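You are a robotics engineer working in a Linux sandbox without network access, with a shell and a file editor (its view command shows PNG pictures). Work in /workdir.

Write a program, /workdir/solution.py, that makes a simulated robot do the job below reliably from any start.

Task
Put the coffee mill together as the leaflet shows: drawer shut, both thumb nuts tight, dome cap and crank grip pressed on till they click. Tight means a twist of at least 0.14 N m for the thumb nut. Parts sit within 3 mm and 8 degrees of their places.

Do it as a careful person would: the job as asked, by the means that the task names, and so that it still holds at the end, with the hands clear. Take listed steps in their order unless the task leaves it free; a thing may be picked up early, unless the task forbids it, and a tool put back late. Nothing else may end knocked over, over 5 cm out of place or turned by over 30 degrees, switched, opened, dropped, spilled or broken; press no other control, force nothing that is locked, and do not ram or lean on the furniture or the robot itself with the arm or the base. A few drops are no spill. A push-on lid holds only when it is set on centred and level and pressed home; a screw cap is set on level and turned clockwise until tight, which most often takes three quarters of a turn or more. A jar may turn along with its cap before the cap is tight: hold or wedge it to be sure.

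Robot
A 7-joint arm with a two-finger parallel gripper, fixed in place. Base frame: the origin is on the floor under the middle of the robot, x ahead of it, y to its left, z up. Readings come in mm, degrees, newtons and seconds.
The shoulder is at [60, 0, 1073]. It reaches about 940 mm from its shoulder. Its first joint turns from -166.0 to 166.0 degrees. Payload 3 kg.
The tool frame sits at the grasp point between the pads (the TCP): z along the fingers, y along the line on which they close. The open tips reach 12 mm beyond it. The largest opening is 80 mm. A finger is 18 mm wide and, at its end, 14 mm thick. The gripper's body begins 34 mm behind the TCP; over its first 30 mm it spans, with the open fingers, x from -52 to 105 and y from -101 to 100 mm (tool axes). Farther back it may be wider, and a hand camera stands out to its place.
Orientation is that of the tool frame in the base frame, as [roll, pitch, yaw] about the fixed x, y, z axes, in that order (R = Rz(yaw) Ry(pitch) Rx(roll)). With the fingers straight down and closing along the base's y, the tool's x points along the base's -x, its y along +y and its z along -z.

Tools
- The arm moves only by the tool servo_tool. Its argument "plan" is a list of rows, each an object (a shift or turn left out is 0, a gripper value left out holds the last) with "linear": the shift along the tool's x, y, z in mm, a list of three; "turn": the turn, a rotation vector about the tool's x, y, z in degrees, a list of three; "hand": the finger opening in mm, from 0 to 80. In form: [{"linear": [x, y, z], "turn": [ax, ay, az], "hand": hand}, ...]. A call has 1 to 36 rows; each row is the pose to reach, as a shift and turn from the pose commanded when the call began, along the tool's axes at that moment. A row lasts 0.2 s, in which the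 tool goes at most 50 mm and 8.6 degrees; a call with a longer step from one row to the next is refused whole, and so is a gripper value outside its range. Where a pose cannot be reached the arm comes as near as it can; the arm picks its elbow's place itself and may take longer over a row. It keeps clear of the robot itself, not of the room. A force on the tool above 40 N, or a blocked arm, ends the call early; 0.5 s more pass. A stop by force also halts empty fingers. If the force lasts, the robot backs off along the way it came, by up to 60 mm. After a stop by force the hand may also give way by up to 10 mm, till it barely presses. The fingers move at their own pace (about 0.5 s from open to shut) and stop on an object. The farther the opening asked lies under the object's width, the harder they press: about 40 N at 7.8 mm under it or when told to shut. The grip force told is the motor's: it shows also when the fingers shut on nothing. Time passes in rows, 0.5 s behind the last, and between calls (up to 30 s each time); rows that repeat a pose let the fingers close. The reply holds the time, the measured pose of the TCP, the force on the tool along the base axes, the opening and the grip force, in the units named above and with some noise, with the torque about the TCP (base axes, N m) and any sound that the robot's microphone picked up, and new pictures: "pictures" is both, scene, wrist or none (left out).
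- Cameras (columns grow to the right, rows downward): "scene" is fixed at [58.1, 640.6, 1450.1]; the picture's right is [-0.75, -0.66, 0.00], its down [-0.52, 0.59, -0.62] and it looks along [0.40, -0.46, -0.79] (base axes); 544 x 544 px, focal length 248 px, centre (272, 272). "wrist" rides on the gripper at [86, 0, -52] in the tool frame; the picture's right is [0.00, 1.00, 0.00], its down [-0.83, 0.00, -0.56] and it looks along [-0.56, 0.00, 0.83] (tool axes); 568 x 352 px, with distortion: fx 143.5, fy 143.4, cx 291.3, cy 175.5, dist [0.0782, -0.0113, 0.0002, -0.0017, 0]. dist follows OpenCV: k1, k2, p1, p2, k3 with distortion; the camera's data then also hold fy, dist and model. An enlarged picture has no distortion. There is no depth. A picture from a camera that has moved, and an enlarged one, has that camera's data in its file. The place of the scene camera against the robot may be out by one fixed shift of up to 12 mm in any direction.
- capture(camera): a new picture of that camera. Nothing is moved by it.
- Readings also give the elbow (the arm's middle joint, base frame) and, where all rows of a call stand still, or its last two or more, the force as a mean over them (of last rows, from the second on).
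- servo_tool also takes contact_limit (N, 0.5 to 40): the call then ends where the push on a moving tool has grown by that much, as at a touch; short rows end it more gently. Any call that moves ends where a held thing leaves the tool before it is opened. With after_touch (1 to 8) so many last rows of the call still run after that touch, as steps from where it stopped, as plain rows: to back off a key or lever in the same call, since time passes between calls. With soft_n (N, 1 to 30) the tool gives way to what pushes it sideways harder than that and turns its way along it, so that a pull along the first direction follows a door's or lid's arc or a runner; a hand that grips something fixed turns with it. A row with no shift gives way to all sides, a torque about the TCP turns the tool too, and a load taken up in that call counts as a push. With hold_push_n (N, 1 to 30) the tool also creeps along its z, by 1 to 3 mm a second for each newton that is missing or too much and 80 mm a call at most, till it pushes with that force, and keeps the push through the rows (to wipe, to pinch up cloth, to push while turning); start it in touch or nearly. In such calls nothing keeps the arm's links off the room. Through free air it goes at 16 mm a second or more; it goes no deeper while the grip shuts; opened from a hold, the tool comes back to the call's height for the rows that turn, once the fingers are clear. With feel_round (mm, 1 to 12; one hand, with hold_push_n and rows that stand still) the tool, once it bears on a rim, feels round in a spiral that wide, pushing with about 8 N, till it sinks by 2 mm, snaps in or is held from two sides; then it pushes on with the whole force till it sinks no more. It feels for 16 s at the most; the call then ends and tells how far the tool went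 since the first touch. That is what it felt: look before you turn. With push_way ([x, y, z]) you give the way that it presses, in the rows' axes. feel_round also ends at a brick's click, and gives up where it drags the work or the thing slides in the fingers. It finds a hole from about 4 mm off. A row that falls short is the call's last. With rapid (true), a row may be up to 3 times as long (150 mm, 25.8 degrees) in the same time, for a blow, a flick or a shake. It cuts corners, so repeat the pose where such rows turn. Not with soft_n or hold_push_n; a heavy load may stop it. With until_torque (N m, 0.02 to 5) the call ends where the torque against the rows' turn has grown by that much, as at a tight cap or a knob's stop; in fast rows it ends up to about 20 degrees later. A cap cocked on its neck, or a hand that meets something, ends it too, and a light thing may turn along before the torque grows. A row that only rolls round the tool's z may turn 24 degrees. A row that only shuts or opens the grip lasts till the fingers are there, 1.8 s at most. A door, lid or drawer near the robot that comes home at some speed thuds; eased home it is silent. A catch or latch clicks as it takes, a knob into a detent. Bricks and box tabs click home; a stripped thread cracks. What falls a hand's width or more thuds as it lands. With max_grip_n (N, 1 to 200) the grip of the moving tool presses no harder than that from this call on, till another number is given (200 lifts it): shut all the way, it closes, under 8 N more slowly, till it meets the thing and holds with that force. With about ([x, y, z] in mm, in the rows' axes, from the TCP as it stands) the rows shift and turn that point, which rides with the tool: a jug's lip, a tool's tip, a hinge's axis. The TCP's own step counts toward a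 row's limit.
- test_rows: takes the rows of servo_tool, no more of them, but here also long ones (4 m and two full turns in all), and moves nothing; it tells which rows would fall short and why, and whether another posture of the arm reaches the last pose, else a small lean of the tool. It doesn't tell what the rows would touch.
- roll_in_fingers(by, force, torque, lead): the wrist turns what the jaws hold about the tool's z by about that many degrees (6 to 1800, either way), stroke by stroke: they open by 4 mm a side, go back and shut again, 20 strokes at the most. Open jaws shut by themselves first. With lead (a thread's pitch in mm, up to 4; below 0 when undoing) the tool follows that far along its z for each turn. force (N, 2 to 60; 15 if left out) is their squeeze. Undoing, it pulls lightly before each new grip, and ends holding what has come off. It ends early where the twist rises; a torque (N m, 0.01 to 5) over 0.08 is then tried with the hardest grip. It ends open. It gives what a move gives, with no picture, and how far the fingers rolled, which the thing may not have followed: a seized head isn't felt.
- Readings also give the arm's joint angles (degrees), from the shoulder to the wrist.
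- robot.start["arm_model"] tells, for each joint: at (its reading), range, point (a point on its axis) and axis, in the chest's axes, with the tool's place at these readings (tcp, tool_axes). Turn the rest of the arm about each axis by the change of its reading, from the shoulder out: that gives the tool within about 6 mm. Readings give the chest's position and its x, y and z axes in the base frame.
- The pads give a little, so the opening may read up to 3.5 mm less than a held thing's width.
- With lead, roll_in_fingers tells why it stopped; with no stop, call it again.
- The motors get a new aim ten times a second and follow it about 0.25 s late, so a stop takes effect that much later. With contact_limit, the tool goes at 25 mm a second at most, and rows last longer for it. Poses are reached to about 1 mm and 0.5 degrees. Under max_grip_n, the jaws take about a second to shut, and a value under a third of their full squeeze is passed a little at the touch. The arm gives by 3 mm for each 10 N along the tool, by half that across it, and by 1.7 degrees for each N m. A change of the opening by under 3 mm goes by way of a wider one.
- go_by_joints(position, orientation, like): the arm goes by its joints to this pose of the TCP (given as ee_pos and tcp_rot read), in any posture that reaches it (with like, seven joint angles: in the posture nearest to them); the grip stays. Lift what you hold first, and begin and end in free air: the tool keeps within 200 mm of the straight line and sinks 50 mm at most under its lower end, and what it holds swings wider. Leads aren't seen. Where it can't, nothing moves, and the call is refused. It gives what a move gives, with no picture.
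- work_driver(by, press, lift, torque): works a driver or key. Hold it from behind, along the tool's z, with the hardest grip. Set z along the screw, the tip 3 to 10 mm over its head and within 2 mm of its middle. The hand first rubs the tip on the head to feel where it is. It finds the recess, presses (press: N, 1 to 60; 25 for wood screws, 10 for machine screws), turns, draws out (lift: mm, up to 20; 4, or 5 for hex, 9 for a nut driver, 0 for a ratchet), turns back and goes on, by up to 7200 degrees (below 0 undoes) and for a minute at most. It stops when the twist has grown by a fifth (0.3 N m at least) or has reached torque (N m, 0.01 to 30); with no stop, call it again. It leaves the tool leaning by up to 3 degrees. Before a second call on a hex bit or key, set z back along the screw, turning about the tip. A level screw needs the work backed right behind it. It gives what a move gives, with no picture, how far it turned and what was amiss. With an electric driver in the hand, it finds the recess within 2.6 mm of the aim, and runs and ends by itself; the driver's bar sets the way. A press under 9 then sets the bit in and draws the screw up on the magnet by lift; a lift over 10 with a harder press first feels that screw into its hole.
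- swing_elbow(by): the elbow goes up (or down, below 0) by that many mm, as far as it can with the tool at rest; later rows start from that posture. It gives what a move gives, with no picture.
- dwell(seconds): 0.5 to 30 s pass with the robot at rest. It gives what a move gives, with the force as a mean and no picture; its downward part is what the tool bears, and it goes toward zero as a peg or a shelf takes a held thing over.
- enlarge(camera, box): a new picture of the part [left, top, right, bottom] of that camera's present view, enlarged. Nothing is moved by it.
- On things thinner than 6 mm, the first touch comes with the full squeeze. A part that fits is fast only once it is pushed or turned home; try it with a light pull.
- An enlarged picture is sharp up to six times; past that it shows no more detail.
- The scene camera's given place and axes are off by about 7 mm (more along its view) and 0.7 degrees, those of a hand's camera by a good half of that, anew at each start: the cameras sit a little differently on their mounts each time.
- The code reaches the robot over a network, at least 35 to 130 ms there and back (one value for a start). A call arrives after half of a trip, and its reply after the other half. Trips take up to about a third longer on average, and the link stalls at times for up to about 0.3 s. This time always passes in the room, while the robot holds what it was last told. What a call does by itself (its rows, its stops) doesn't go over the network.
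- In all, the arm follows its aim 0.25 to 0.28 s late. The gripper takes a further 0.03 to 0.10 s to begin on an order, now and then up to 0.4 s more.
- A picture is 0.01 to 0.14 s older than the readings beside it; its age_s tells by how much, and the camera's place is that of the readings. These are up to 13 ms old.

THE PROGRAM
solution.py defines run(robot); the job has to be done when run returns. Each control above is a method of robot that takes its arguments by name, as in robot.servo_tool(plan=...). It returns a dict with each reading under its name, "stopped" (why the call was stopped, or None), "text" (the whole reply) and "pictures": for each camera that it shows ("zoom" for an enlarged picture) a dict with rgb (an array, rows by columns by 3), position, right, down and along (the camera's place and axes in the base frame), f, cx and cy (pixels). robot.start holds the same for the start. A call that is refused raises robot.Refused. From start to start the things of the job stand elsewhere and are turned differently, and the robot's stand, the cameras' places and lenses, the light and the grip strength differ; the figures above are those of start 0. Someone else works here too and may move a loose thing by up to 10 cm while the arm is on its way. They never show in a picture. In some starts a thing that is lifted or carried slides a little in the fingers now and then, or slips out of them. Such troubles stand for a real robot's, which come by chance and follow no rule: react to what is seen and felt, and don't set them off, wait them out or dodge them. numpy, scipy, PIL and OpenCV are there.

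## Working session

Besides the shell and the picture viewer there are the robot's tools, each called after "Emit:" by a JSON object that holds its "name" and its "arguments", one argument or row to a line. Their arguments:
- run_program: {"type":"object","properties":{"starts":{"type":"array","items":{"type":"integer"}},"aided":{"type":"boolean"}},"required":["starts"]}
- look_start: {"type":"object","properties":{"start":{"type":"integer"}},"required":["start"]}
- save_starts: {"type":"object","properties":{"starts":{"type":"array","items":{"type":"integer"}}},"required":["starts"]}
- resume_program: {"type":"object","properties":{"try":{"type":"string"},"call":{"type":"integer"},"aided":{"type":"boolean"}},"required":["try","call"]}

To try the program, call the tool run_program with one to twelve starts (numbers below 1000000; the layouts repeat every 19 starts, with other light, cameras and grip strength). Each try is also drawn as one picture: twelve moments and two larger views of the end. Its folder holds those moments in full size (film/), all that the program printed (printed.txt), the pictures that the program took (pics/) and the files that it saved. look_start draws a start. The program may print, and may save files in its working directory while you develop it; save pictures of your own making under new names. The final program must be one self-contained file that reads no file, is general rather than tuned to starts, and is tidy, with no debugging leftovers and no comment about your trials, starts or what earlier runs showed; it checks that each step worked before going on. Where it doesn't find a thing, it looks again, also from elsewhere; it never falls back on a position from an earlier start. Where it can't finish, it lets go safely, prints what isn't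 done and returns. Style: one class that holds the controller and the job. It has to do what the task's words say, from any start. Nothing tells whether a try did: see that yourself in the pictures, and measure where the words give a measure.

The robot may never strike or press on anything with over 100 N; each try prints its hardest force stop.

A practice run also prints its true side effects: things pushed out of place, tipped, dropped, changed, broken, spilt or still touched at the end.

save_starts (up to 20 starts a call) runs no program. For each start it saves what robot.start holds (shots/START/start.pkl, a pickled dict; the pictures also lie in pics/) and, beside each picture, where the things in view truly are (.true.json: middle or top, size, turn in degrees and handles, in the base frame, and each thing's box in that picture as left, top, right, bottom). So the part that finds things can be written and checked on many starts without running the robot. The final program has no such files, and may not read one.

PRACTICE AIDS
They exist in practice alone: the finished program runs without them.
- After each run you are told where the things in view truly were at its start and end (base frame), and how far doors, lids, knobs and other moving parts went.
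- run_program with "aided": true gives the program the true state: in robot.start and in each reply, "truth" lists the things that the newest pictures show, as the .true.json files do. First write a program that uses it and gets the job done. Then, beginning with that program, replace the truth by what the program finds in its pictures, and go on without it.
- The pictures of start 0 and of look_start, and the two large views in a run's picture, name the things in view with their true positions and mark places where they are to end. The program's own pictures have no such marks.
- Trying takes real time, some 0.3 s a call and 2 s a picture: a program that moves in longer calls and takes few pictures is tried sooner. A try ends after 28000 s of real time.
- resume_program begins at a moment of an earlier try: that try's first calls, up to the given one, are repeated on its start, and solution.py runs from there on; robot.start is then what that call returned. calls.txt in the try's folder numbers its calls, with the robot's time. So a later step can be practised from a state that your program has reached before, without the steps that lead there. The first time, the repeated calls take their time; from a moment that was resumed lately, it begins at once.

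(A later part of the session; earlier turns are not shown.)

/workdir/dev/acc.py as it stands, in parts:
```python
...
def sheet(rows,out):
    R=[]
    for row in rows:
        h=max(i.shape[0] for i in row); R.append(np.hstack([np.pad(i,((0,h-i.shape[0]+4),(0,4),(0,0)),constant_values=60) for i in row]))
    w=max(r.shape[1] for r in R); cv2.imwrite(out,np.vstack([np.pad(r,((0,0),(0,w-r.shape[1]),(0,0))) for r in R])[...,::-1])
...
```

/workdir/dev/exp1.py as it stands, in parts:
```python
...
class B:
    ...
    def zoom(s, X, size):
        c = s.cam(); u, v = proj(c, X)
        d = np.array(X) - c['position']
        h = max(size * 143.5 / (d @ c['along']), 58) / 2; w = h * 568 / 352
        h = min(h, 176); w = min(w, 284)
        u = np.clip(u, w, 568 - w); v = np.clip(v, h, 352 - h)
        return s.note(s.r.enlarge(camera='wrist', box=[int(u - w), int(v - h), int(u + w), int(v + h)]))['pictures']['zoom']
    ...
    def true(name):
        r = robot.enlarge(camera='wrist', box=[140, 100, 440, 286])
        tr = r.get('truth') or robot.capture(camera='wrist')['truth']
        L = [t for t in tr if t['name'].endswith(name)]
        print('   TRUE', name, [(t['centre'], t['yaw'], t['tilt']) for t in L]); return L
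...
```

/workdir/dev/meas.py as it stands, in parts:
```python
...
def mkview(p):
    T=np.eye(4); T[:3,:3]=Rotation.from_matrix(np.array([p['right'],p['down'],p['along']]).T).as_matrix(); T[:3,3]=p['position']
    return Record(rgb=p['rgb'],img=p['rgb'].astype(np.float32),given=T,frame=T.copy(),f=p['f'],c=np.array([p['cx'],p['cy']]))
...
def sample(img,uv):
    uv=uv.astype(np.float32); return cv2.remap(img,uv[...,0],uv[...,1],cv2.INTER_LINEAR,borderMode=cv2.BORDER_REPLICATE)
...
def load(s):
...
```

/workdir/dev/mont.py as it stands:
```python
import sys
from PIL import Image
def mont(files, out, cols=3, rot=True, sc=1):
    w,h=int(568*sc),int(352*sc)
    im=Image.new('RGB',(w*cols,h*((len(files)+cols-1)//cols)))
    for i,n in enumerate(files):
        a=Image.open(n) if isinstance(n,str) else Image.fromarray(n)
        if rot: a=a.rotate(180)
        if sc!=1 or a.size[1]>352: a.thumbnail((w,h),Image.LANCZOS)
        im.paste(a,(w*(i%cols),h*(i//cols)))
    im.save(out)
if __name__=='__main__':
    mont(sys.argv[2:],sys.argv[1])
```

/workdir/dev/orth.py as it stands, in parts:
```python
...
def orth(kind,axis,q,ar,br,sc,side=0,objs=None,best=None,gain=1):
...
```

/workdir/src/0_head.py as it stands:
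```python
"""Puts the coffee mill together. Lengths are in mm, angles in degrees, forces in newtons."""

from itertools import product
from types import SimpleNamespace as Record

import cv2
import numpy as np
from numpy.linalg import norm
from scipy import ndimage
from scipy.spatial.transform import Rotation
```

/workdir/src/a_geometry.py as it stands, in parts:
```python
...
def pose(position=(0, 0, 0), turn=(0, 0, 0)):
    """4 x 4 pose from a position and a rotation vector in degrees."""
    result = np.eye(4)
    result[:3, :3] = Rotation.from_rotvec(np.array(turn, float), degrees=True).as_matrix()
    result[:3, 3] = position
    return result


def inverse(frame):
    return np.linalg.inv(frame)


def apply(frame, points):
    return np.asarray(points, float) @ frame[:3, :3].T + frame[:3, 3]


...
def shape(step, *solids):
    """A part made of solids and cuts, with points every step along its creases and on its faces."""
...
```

```bash
cd /workdir; d=$(ls -d runs/* | tail -1); echo $d; sed 's/(the readings are from after the stop); the commanded pose is now the measured one//' $d/printed.txt | grep -v '^stopped' | cut -c1-700 | head -48
```

```text
runs/009_start2
dict_keys(['stopped', 'text', 'every row is in reach', 'truth', 'pictures']) every row is in reach
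dict_keys(['stopped', 'text', 'would fall short', 'truth', 'pictures']) would fall short: row 2, 3 (row 2: the arm is stretched; short by 159.0 mm and 0.0 degrees; another posture of the arm reaches the last pose)
grip case 25.8 [587.8, 305.5, 822.9] [-2.8, 3.0, -0.3] [0.0, -0.18, -0.04] 40.5 42.1 ['mean force: [-1.16, 1.61, 0.22]'] ['mean force']
lifted 29.3 [587.9, 305.5, 852.8] [-0.1, 0.4, -9.2] [0.25, 0.28, 0.01] 40.5 42.1 ['mean force: [0.13, -0.05, -9.24]'] ['mean force']
   TRUE case [([616.0, 277.0, 817.0], -45.0, 1)]
down 32.4 [587.9, 305.6, 824.6] [0.5, -0.2, -9.3] [0.22, 0.31, -0.01] 40.5 42.1 [] []
   TRUE case [([616.0, 277.0, 789.0], -45.0, 1)]
drag 35.1 [575.0, 291.5, 824.3] [-0.7, -0.7, -9.8] [0.26, 0.27, 0.01] 40.5 41.9 [] []
   TRUE case [([603.0, 264.0, 787.0], -45.0, 0)]
grip crank 48.5 [503.3, 192.4, 784.0] [0.5, -0.9, -0.2] [-0.01, -0.02, 0.05] 0.0 30.5 ['mean force: [0.08, 0.0, 0.25]', 'stops so far: 1, the hardest at 40 N'] ['mean force', 'stops so far']
lifted 52.1 [503.2, 191.4, 784.8] [-0.4, 0.3, -0.3] [0.0, 0.01, -0.03] 0.0 30.2 ['mean force: [0.04, -0.08, 0.11]', 'stops so far: 1, the hardest at 40 N'] ['mean force', 'stops so far']
   TRUE crank [([477.0, 218.0, 750.0], 134.0, 0)]
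   TRUE crank [([477.0, 218.0, 750.0], 134.0, 0)]
grip drawer 77.1 [278.2, 329.4, 770.8] [-0.3, 0.8, -0.3] [0.01, 0.03, 0.02] 56.3 41.9 ['mean force: [0.09, 0.07, 0.19]', 'stops so far: 1, the hardest at 40 N'] ['mean force', 'stops so far']
lifted 80.7 [277.4, 330.0, 802.2] [0.2, -0.5, -0.6] [0.03, -0.01, 0.0] 56.3 42.2 ['mean force: [-0.04, 0.28, -0.34]', 'stops so far: 1, the hardest at 40 N'] ['mean force', 'stops so far']
   TRUE drawer [([288.0, 301.0, 789.0], -160.0, 0)]
drawer in 90.2 [497.3, 158.0, 788.6] [-0.1, -0.3, 3.2] [-0.07, 0.02, 0.01] 56.3 42.3 ['stops so far: 1, the hardest at 40 N', "stopped in row 1: the force on the tool changed by as much as was asked; the commanded pose now lies on the row's line, as far along as the tool got"] ['stops so far', 'stopped in row 1']
   TRUE drawer [([520.0, 179.0, 775.0], -45.0, 1)]
   TRUE case [([603.0, 264.0, 787.0], -45.0, 0)]
drawer push 106.7 [538.3, 201.6, 778.9] [-0.2, 0.0, -1.4] [0.01, -0.01, 0.0] 0.0 29.7 ['stops so far: 1, the hardest at 40 N'] ['stops so far']
   TRUE drawer [([516.0, 176.0, 774.0], -51.0, 12)]
   TRUE case [([603.0, 264.0, 787.0], -45.0, 0)]
grip ring 120.0 [354.9, 475.1, 947.3] [-0.4, -0.5, 0.6] [0.0, 0.02, 0.03] 0.0 31.8 ['mean force: [-0.02, 0.16, -0.2]', 'stops so far: 1, the hardest at 40 N'] ['mean force', 'stops so far']
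lifted 123.2 [355.6, 475.0, 942.8] [0.4, 0.7, 0.6] [0.0, 0.0, -0.04] 0.0 31.2 ['mean force: [0.04, -0.14, 0.01]', 'stops so far: 1, the hardest at 40 N'] ['mean force', 'stops so far']
   TRUE ring [([336.0, 501.0, 750.0], 106.0, 0)]
   TRUE ring [([336.0, 501.0, 750.0], 106.0, 0)]
put ring[603.  264.  832.7] 133.2 [603.2, 264.2, 829.8] [-0.8, 1.1, 0.1] [0.02, -0.01, 0.01] 0.0 31.8 ['stops so far: 1, the hardest at 40 N'] ['stops so far']
   TRUE ring [([336.0, 501.0, 750.0], 106.0, 0)]
grip spindle 145.8 [528.8, 398.3, 856.6] [0.8, 0.1, -0.1] [-0.01, -0.01, 0.02] 7.6 42.5 ['mean force: [-0.11, 0.03, -0.14]', 'stops so far: 1, the hardest at 40 N'] ['mean force', 'stops so far']
lifted 149.3 [529.2, 398.2, 887.1] [-0.2, 0.2, -1.1] [0.0, -0.02, 0.02] 7.6 41.8 ['mean force: [0.21, -0.07, -0.68]', 'stops so far: 1, the hardest at 40 N'] ['mean force', 'stops so far']
   TRUE spindle [([529.0, 399.0, 838.0], -47.0, 0)]
   TRUE spindle [([603.0, 264.0, 896.0], -47.0, 0)]
put spindle[603. 264. 910.] 156.9 [602.9, 263.5, 919.3] [-0.1, -0.1, 0.3] [-0.03, 0.0, -0.01] 7.6 42.0 ['stops so far: 1, the hardest at 40 N', "stopped in row 1: the force on the tool changed by as much as was asked; the commanded pose now lies on the row's line, as far along as the tool got"] ['stops so far', 'stopped in row 1']
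feel 174.1 [605.3, 265.7, 918.7] [-1.9, 0.2, 7.0] [-0.08, 0.11, 0.03] 7.6 42.1 ['mean force: [0.12, -0.21, 7.15]', 'the tool went since the first touch: [2.0, 2.0, -0.8]', 'stops so far: 1, the hardest at 40 N'] ['mean force', 'the tool went since the first touch', 'stops so far']
put 175.1 [605.7, 265.3, 918.7] [0.6, -0.9, 1.7] [-0.04, 0.03, -0.02] 7.6 42.1 ['stops so far: 1, the hardest at 40 N', "stopped in row 1: the force on the tool changed by as much as was asked; the commanded pose now lies on the row's line, as far along as the tool got"] ['stops so far', 'stopped in row 1']
   TRUE spindle [([601.0, 262.0, 870.0], -48.0, 0)]
grip hopper 190.7 [669.1, 9.1, 787.5] [0.0, 0.9, 0.4] [-0.11, 0.13, 0.02] 57.8 42.3 ['mean force: [-0.27, 0.09, 0.13]', 'stops so far: 1, the hardest at 40 N'] ['mean force', 'stops so far']
lifted 194.3 [669.0, 8.9, 818.7] [0.1, -0.1, -2.4] [-0.03, 0.01, 0.04] 57.8 41.9 ['mean force: [0.1, 0.03, -2.82]', 'stops so far: 1, the hardest at 40 N'] ['mean force', 'stops so far']
   TRUE hopper [([668.0, 9.0, 800.0], -2.0, 0)]
   TRUE hopper [([602.0, 265.0, 960.0], -45.0, 0)]
put hopper[603. 264. 868.] 206.6 [604.0, 263.2, 881.2] [0.0, 0.8, -2.1] [-0.03, 0.02, -0.02] 57.8 42.3 ['stops so far: 1, the hardest at 40 N', "stopped in row 3: the force on the tool changed by as much as was asked; the commanded pose now lies on the row's line, as far along as the tool got"] ['stops so far', 'stopped in row 3']
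feel 212.3 [610.5, 256.1, 869.7] [-0.3, 0.9, -3.2] [0.03, 0.06, -0.04] 57.8 41.9 ['mean force: [-1.39, 1.0, 3.03]', 'the tool went since the first touch: [6.1, -6.8, -11.4]', 'stops so far: 1, the hardest at 40 N', 'stopped in row 3: it sank and bears again, or is held from two sides; the commanded pose is now the measured one'] ['mean force', 'the tool went since the first touch', 'stops so far', 'stopped in row 3']
put 213.4 [610.1, 256.5, 869.3] [-0.9, 0.3, -3.1] [0.07, 0.06, 0.03] 57.8 42.2 ['stops so far: 1, the hardest at 40 N', "stopped in row 2: the force on the tool changed by as much as was asked; the commanded pose now lies on the row's line, as far along as the tool got"] ['stops so far', 'stopped in row 2']
   TRUE hopper [([609.0, 258.0, 849.0], -45.0, 0)]
grip nut 227.9 [538.3, 78.9, 756.5] [-0.5, -0.5, -0.8] [0.02, 0.02, 0.02] 20.4 41.8 ['mean force: [0.01, -0.08, 0.19]', 'stops so far: 1, the hardest at 40 N'] ['mean force', 'stops so far']
lifted 231.5 [538.2, 79.1, 786.4] [0.1, -0.4, -1.3] [0.0, 0.01, -0.03] 20.4 41.9 ['mean force: [0.04, -0.04, -0.26]', 'stops so far: 1, the hardest at 40 N'] ['mean force', 'stops so far']
   TRUE nut [([538.0, 79.0, 779.0], 131.0, 0), ([505.0, 134.0, 749.0], -140.0, 0)]
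   TRUE nut [([538.0, 264.0, 863.0], 85.0, 0), ([505.0, 134.0, 749.0], -140.0, 0)]
```

```bash
cd /workdir; d=runs/009_start2; grep '^stopped' $d/printed.txt | sed 's/row [0-9]*//' | sort | uniq -c; grep -A9 '^put nut' $d/printed.txt | cut -c1-520; python3 - <<'E'
from PIL import Image
import glob
f=sorted(glob.glob('runs/009_start2/pics/*zoom.png'))
im=Image.new('RGB',(544*3,544))
for i in range(3): im.paste(Image.open(f[i]),(544*i,0))
im.save('/tmp/a.png')
E
```

```text
     17 stopped stopped in : the force on the tool changed by as much as was asked; the commanded pose now lies on the row's line, as far along as the tool got
      3 stopped stopped in : the force on the tool passed its limit at 40 N (the readings are from after the stop); the commanded pose is now the measured one
put nut[537.94617613 264.         840.        ] 240.0 [538.1, 263.5, 850.5] [-0.9, 0.0, 1.2] [-0.03, 0.02, 0.01] 20.4 42.5 ['stops so far: 1, the hardest at 40 N', "stopped in row 1: the force on the tool changed by as much as was asked; the commanded pose now lies on the row's line, as far along as the tool got"] ['stops so far', 'stopped in row 1']
roll 258.9 [540.9, 260.2, 849.4] [0.3, 1.3, -0.1] [-0.01, 0.02, 0.0] 0.0 0.0 ['mean force: [-0.13, 0.05, 0.08]', 'heard: thud', 'stops so far: 1, the hardest at 40 N', 'fingers rolled: 40.0', 'strokes: 1', 'stopped: the grip shut on nothing'] ['mean force', 'heard', 'stops so far', 'fingers rolled', 'strokes']
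   TRUE nut [([520.0, 283.0, 749.0], 42.0, 180), ([505.0, 134.0, 749.0], -140.0, 0)]
roll 261.0 [540.9, 260.2, 849.4] [0.2, 0.4, -0.7] [0.01, -0.01, -0.01] 0.0 0.1 ['mean force: [-0.01, 0.01, 0.1]', 'stops so far: 1, the hardest at 40 N', 'fingers rolled: 0.0', 'strokes: 0', 'stopped: the jaws are shut, and hold nothing'] ['mean force', 'stops so far', 'fingers rolled', 'strokes']
   TRUE nut [([520.0, 283.0, 749.0], 42.0, 180), ([505.0, 134.0, 749.0], -140.0, 0)]
roll 263.2 [540.9, 260.2, 849.4] [0.9, -0.7, -0.2] [0.0, -0.04, -0.02] 0.0 0.0 ['mean force: [-0.03, 0.21, -0.13]', 'stops so far: 1, the hardest at 40 N', 'fingers rolled: 0.0', 'strokes: 0', 'stopped: the jaws are shut, and hold nothing'] ['mean force', 'stops so far', 'fingers rolled', 'strokes']
   TRUE nut [([520.0, 283.0, 749.0], 42.0, 180), ([505.0, 134.0, 749.0], -140.0, 0)]
   TRUE case [([608.0, 259.0, 787.0], -45.0, 0)]
grip sleeve 276.7 [376.5, 318.2, 753.7] [0.0, 0.0, -0.4] [0.0, 0.01, -0.05] 16.9 42.4 ['mean force: [0.23, -0.14, -0.06]', 'stops so far: 1, the hardest at 40 N'] ['mean force', 'stops so far']
lifted 280.3 [376.7, 318.0, 784.4] [0.1, -0.6, -0.6] [0.0, -0.04, 0.0] 16.9 42.2 ['mean force: [0.09, 0.12, -0.08]', 'stops so far: 1, the hardest at 40 N'] ['mean force', 'stops so far']
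```

View /tmp/a.png

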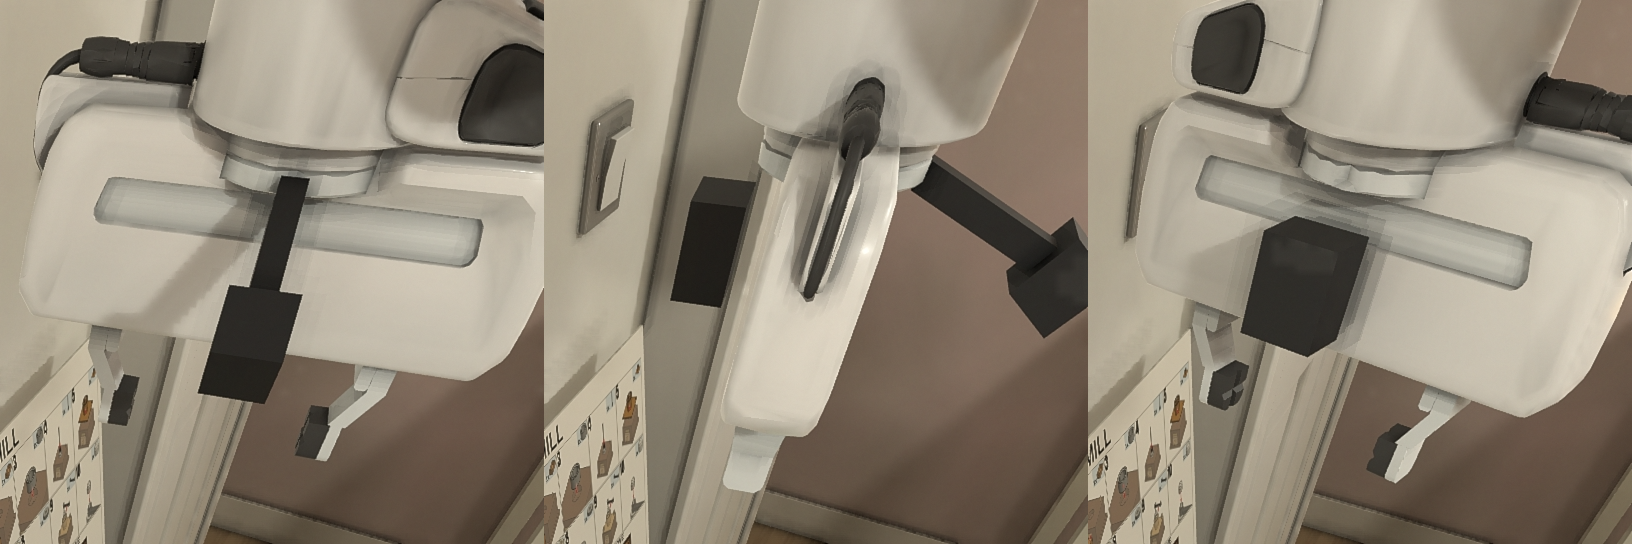

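```bash
cd /workdir; d=runs/009_start2; sed -n 68,84p $d/calls.txt
cat > solution.py <<'E'
import numpy as np
def run(robot):
    print(robot.start['text'])
    print(robot.test_rows(plan=[dict(linear=[0,0,80])])['text'])
    print(robot.servo_tool(plan=[dict(linear=[0,0,20*i]) for i in (1,2,3)], pictures='scene')['text'])
E
cd dev; python3 - <<'E'
from meas import *
import json
from PIL import Image
import orth as O
from acc import sheet
f=sorted(glob.glob('../runs/009_start2/pics/*zoom.png')); R=[]
for n,yaw in zip(f,(-35,55,120)):
    p=json.load(open(n[:-3]+'json')); p['rgb']=np.array(Image.open(n)); v=mkview(p)
    v.img=cv2.resize(v.img,None,fx=.625,fy=.625); v.f*=.625; v.c*=.625
    T=pose((400,400,1250),(0,0,yaw))@np.diag([-1.,1,-1,1]); o=[Record(kind='f',T=T,views=[v])]
    R.append(O.orth('f',1,0,(-70,120),(-130,25),2.8,objs=o) if yaw==55 else O.orth('f',0,0,(-110,110),(-150,25),2.5,objs=o))
sheet([R],'/tmp/a.png')
E
```

```text
68 80.7 s enlarge
69 82.1 s servo_tool
70 84.3 s servo_tool
71 86.6 s servo_tool
72 88.2 s servo_tool
73 89.2 s servo_tool
74 90.2 s servo_tool
75 91.6 s servo_tool
76 91.7 s enlarge
77 91.8 s enlarge
78 93.0 s servo_tool
79 93.9 s servo_tool
80 95.5 s servo_tool
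81 97.3 s servo_tool
82 98.3 s servo_tool
83 100.5 s servo_tool
84 101.5 s servo_tool
```

Emit:
{"name": "resume_program", "arguments": {
  "try": "009_start2",
  "call": 82
}}

```text
start 2: the program ran to its end; ended at 100 s after 2 calls; force stops 2, the hardest at 45 N; side effects: none; picture: runs/010_start2/film.png
truly, at the start (base frame, mm): coffee mill case middle [616.0, 277.0, 787.0], turned -45.0 degrees; burr ring middle [336.0, 501.0, 750.0], turned 106.0 degrees; mill spindle middle [529.0, 399.0, 807.0], turned -47.0 degrees; bean hopper middle [669.0, 9.0, 769.0], turned -2.0 degrees; spindle sleeve middle [377.0, 318.0, 746.0], turned -50.0 degrees; setting wheel middle [312.0, 412.0, 744.0], turned -175.0 degrees; mill crank middle [477.0, 218.0, 750.0], turned 134.0 degrees; mill drawer middle [288.0, 301.0, 758.0], turned -160.0 degrees; thumb nut middle [538.0, 79.0, 749.0], turned 131.0 degrees; thumb nut middle [505.0, 134.0, 749.0], turned -139.0 degrees; dome cap middle [380.0, 238.0, 748.0], turned 36.0 degrees; crank grip middle [404.0, 162.0, 759.0], turned 102.0 degrees; parts block middle [469.0, 419.0, 747.0], turned -47.0 degrees
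truly, at the end (base frame, mm): coffee mill case middle [606.0, 268.0, 787.0], turned -46.0 degrees; burr ring middle [336.0, 501.0, 750.0], turned 106.0 degrees; mill spindle middle [529.0, 399.0, 807.0], turned -47.0 degrees; bean hopper middle [669.0, 9.0, 769.0], turned -2.0 degrees; spindle sleeve middle [377.0, 318.0, 746.0], turned -50.0 degrees; setting wheel middle [312.0, 412.0, 744.0], turned -175.0 degrees; mill crank middle [477.0, 218.0, 750.0], turned 135.0 degrees; mill drawer middle [522.0, 186.0, 774.0], turned -39.0 degrees; thumb nut middle [538.0, 79.0, 749.0], turned 131.0 degrees; thumb nut middle [506.0, 130.0, 750.0], turned -124.0 degrees; dome cap middle [380.0, 238.0, 748.0], turned 36.0 degrees; crank grip middle [404.0, 162.0, 759.0], turned 102.0 degrees; parts block middle [469.0, 419.0, 747.0], turned -47.0 degrees; leaflet middle [817.0, 296.0, 888.0], turned -44.0 degrees
truly, parts that move: light switch rocker turns from -7 (shut) to 7 (open) degrees: 7 at the start, 7 to 7 on the way, 7 at the end
clock: 98.3
ee_pos: [499.9, 161.6, 829.8]
tcp_rot: [179.9, -35.0, -135.0]
ft_force: [-0.4, 0.2, -0.4]
moment: [-0.01, 0.04, 0.01]
opening: 0.0
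finger_force: 29.4
joint angles: [152.8, -45.3, -124.1, 114.8, -43.6, 83.3, 10.0]
elbow: [319.3, -56.4, 1261.9]
joints allow a turn about the tool's z of: [110.0, -230.0]
chest position: [-0.1, -0.0, 1073.0]
chest axes: [[1.0, 0.0, 0.0], [0.0, 1.0, 0.0], [0.0, 0.0, 1.0]]
stops so far: 1, the hardest at 40 N
every row is in reach
clock: 99.6
ee_pos: [485.8, 148.4, 805.5]
tcp_rot: [-179.4, -34.8, -135.5]
ft_force: [1.3, -1.7, -1.0]
moment: [0.06, 0.13, -0.07]
opening: 0.0
finger_force: 0.0
joint angles: [148.9, -48.9, -122.2, 118.2, -48.9, 82.2, 13.7]
elbow: [322.8, -79.3, 1247.2]
joints allow a turn about the tool's z of: [110.0, -230.0]
chest position: [0.4, -0.3, 1073.0]
chest axes: [[1.0, -0.0002, -0.0005], [0.0002, 1.0, 0.0002], [0.0005, -0.0002, 1.0]]
stops so far: 2, the hardest at 45 N
stopped in row 3: the force on the tool passed its limit at 45 N (the readings are from after the stop); the commanded pose is now the measured one
```

View /tmp/a.png

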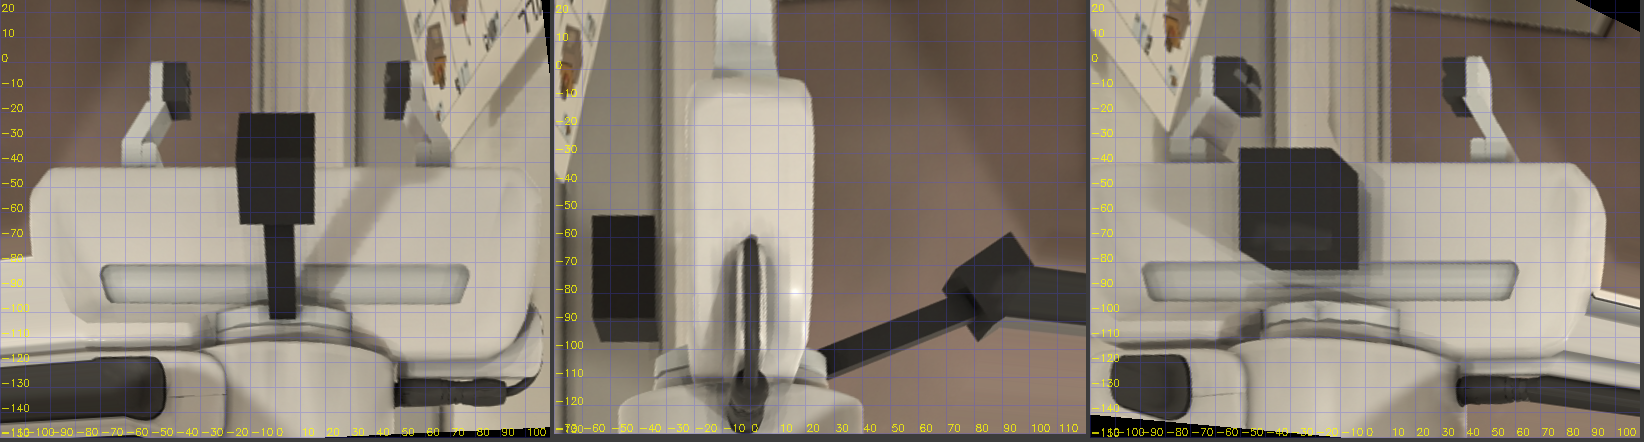

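```bash
cd /workdir
cd dev; python3 - <<'E'
from meas import *
import json,os
ims=[]
for s in sorted(map(int,os.listdir('../shots'))):
    d=pickle.load(open(f'../shots/{s}/start.pkl','rb')); t=json.load(open(f'../shots/{s}/pics/000_scene.true.json'))['things']
    P=np.array([np.r_[h['centre'][:2],740]+[a,b,0] for h in t[:12] for a in(-35,35) for b in (-35,35)]); out=[]
    for c in ('scene','wrist'):
        p=d['pictures'][c]; v=mkview(p); L=apply(inverse(v.frame),P); xy=L[:,:2]/L[:,2:]; r2=(xy**2).sum(1,keepdims=True); k=p.get('dist',[0,0]); uv=xy*(1+k[0]*r2+k[1]*r2**2)*v.f+v.c
        ok=(uv>0).all(1)&(uv<v.img.shape[1::-1]).all(1)&(r2[:,0]<4)
        col=np.median(sample(v.img,uv[ok][None])[0],0); l=np.log(col); out+=[col,np.array([l[1]-l[0]/2-l[2]/2,l[0]-l[2]])]
        l=np.log(cv2.blur(v.img,(3,3))+4); g=l[...,1]-l[...,0]/2-l[...,2]/2; w=l[...,0]-l[...,2]
        m=(g>.085+.1*np.maximum(w,0))&(abs(w)<.35)
        if c=='scene': ims.append(cv2.resize(np.where(m[...,None],[255,0,255],v.rgb).astype(np.uint8),(200,200),interpolation=cv2.INTER_AREA))
    print(s,*out)
cv2.imwrite('/tmp/a.png',np.vstack([np.hstack(ims[i:i+8]) for i in (0,8,16)])[...,::-1])
E
```

```text
0 [ 97.1  105.55  93.83] [0.1  0.03] [123.53 123.99  99.56] [0.11 0.22]
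1 [121.5  128.34 110.24] [0.1 0.1] [136.11 155.04 139.43] [ 0.12 -0.02]
2 [119.09 126.2   99.22] [0.15 0.18] [157.34 174.73 150.31] [0.13 0.05]
3 [ 90.1  101.51  88.65] [0.13 0.02] [112.84 121.47 101.03] [0.13 0.11]
4 [110.07 114.24  89.7 ] [0.14 0.2 ] [122.3  130.09 104.9 ] [0.14 0.15]
5 [119.73 134.32 112.61] [0.15 0.06] [116.39 126.81 111.2 ] [0.11 0.05]
6 [ 96.42 109.74  99.7 ] [ 0.11 -0.03] [113.72 128.26 109.07] [0.14 0.04]
7 [110.18 111.02  94.1 ] [0.09 0.16] [139.72 113.97  83.38] [0.05 0.52]
8 [115.7  114.63  91.1 ] [0.11 0.24] [118.07 109.79  90.33] [0.06 0.27]
9 [115.76 119.03  96.46] [0.12 0.18] [127.98 108.91  67.36] [0.16 0.64]
10 [142.97 155.11 129.2 ] [0.13 0.1 ] [132.47 143.23 117.3 ] [0.14 0.12]
11 [115.49 130.82 110.35] [0.15 0.05] [167.94 187.21 162.54] [0.13 0.03]
12 [ 99.48 105.97  88.79] [0.12 0.11] [123.76 121.14 100.41] [0.08 0.21]
13 [119.77 128.67 108.5 ] [0.12 0.1 ] [148.48 142.53 116.16] [0.08 0.25]
14 [106.38 106.43  87.46] [0.1 0.2] [154.98 138.01  91.33] [0.15 0.53]
15 [121.61 129.23 110.83] [0.11 0.09] [114.31 125.03 104.15] [0.14 0.09]
16 [ 98.47 112.01  92.88] [0.16 0.06] [136.89 146.42 124.23] [0.12 0.1 ]
17 [122.   122.98 104.8 ] [0.08 0.15] [139.13 143.11 125.76] [0.08 0.1 ]
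18 [109.7  125.19 110.63] [ 0.13 -0.01] [104.41 119.93 105.16] [ 0.14 -0.01]
19 [93.29 92.48 74.71] [0.1  0.22] [113.55 102.95  87.31] [0.03 0.26]
20 [107.43 123.29 104.66] [0.15 0.03] [146.14 144.1  132.1 ] [0.04 0.1 ]
26 [129.6  126.66 104.16] [0.09 0.22] [133.   111.4   93.09] [0.   0.36]
1007 [110.76 120.95 102.41] [0.13 0.08] [110.9  106.95  85.27] [0.1  0.26]
500010 [105.96 122.07 110.  ] [ 0.12 -0.04] [142.34 155.01 137.48] [0.1  0.03]
```

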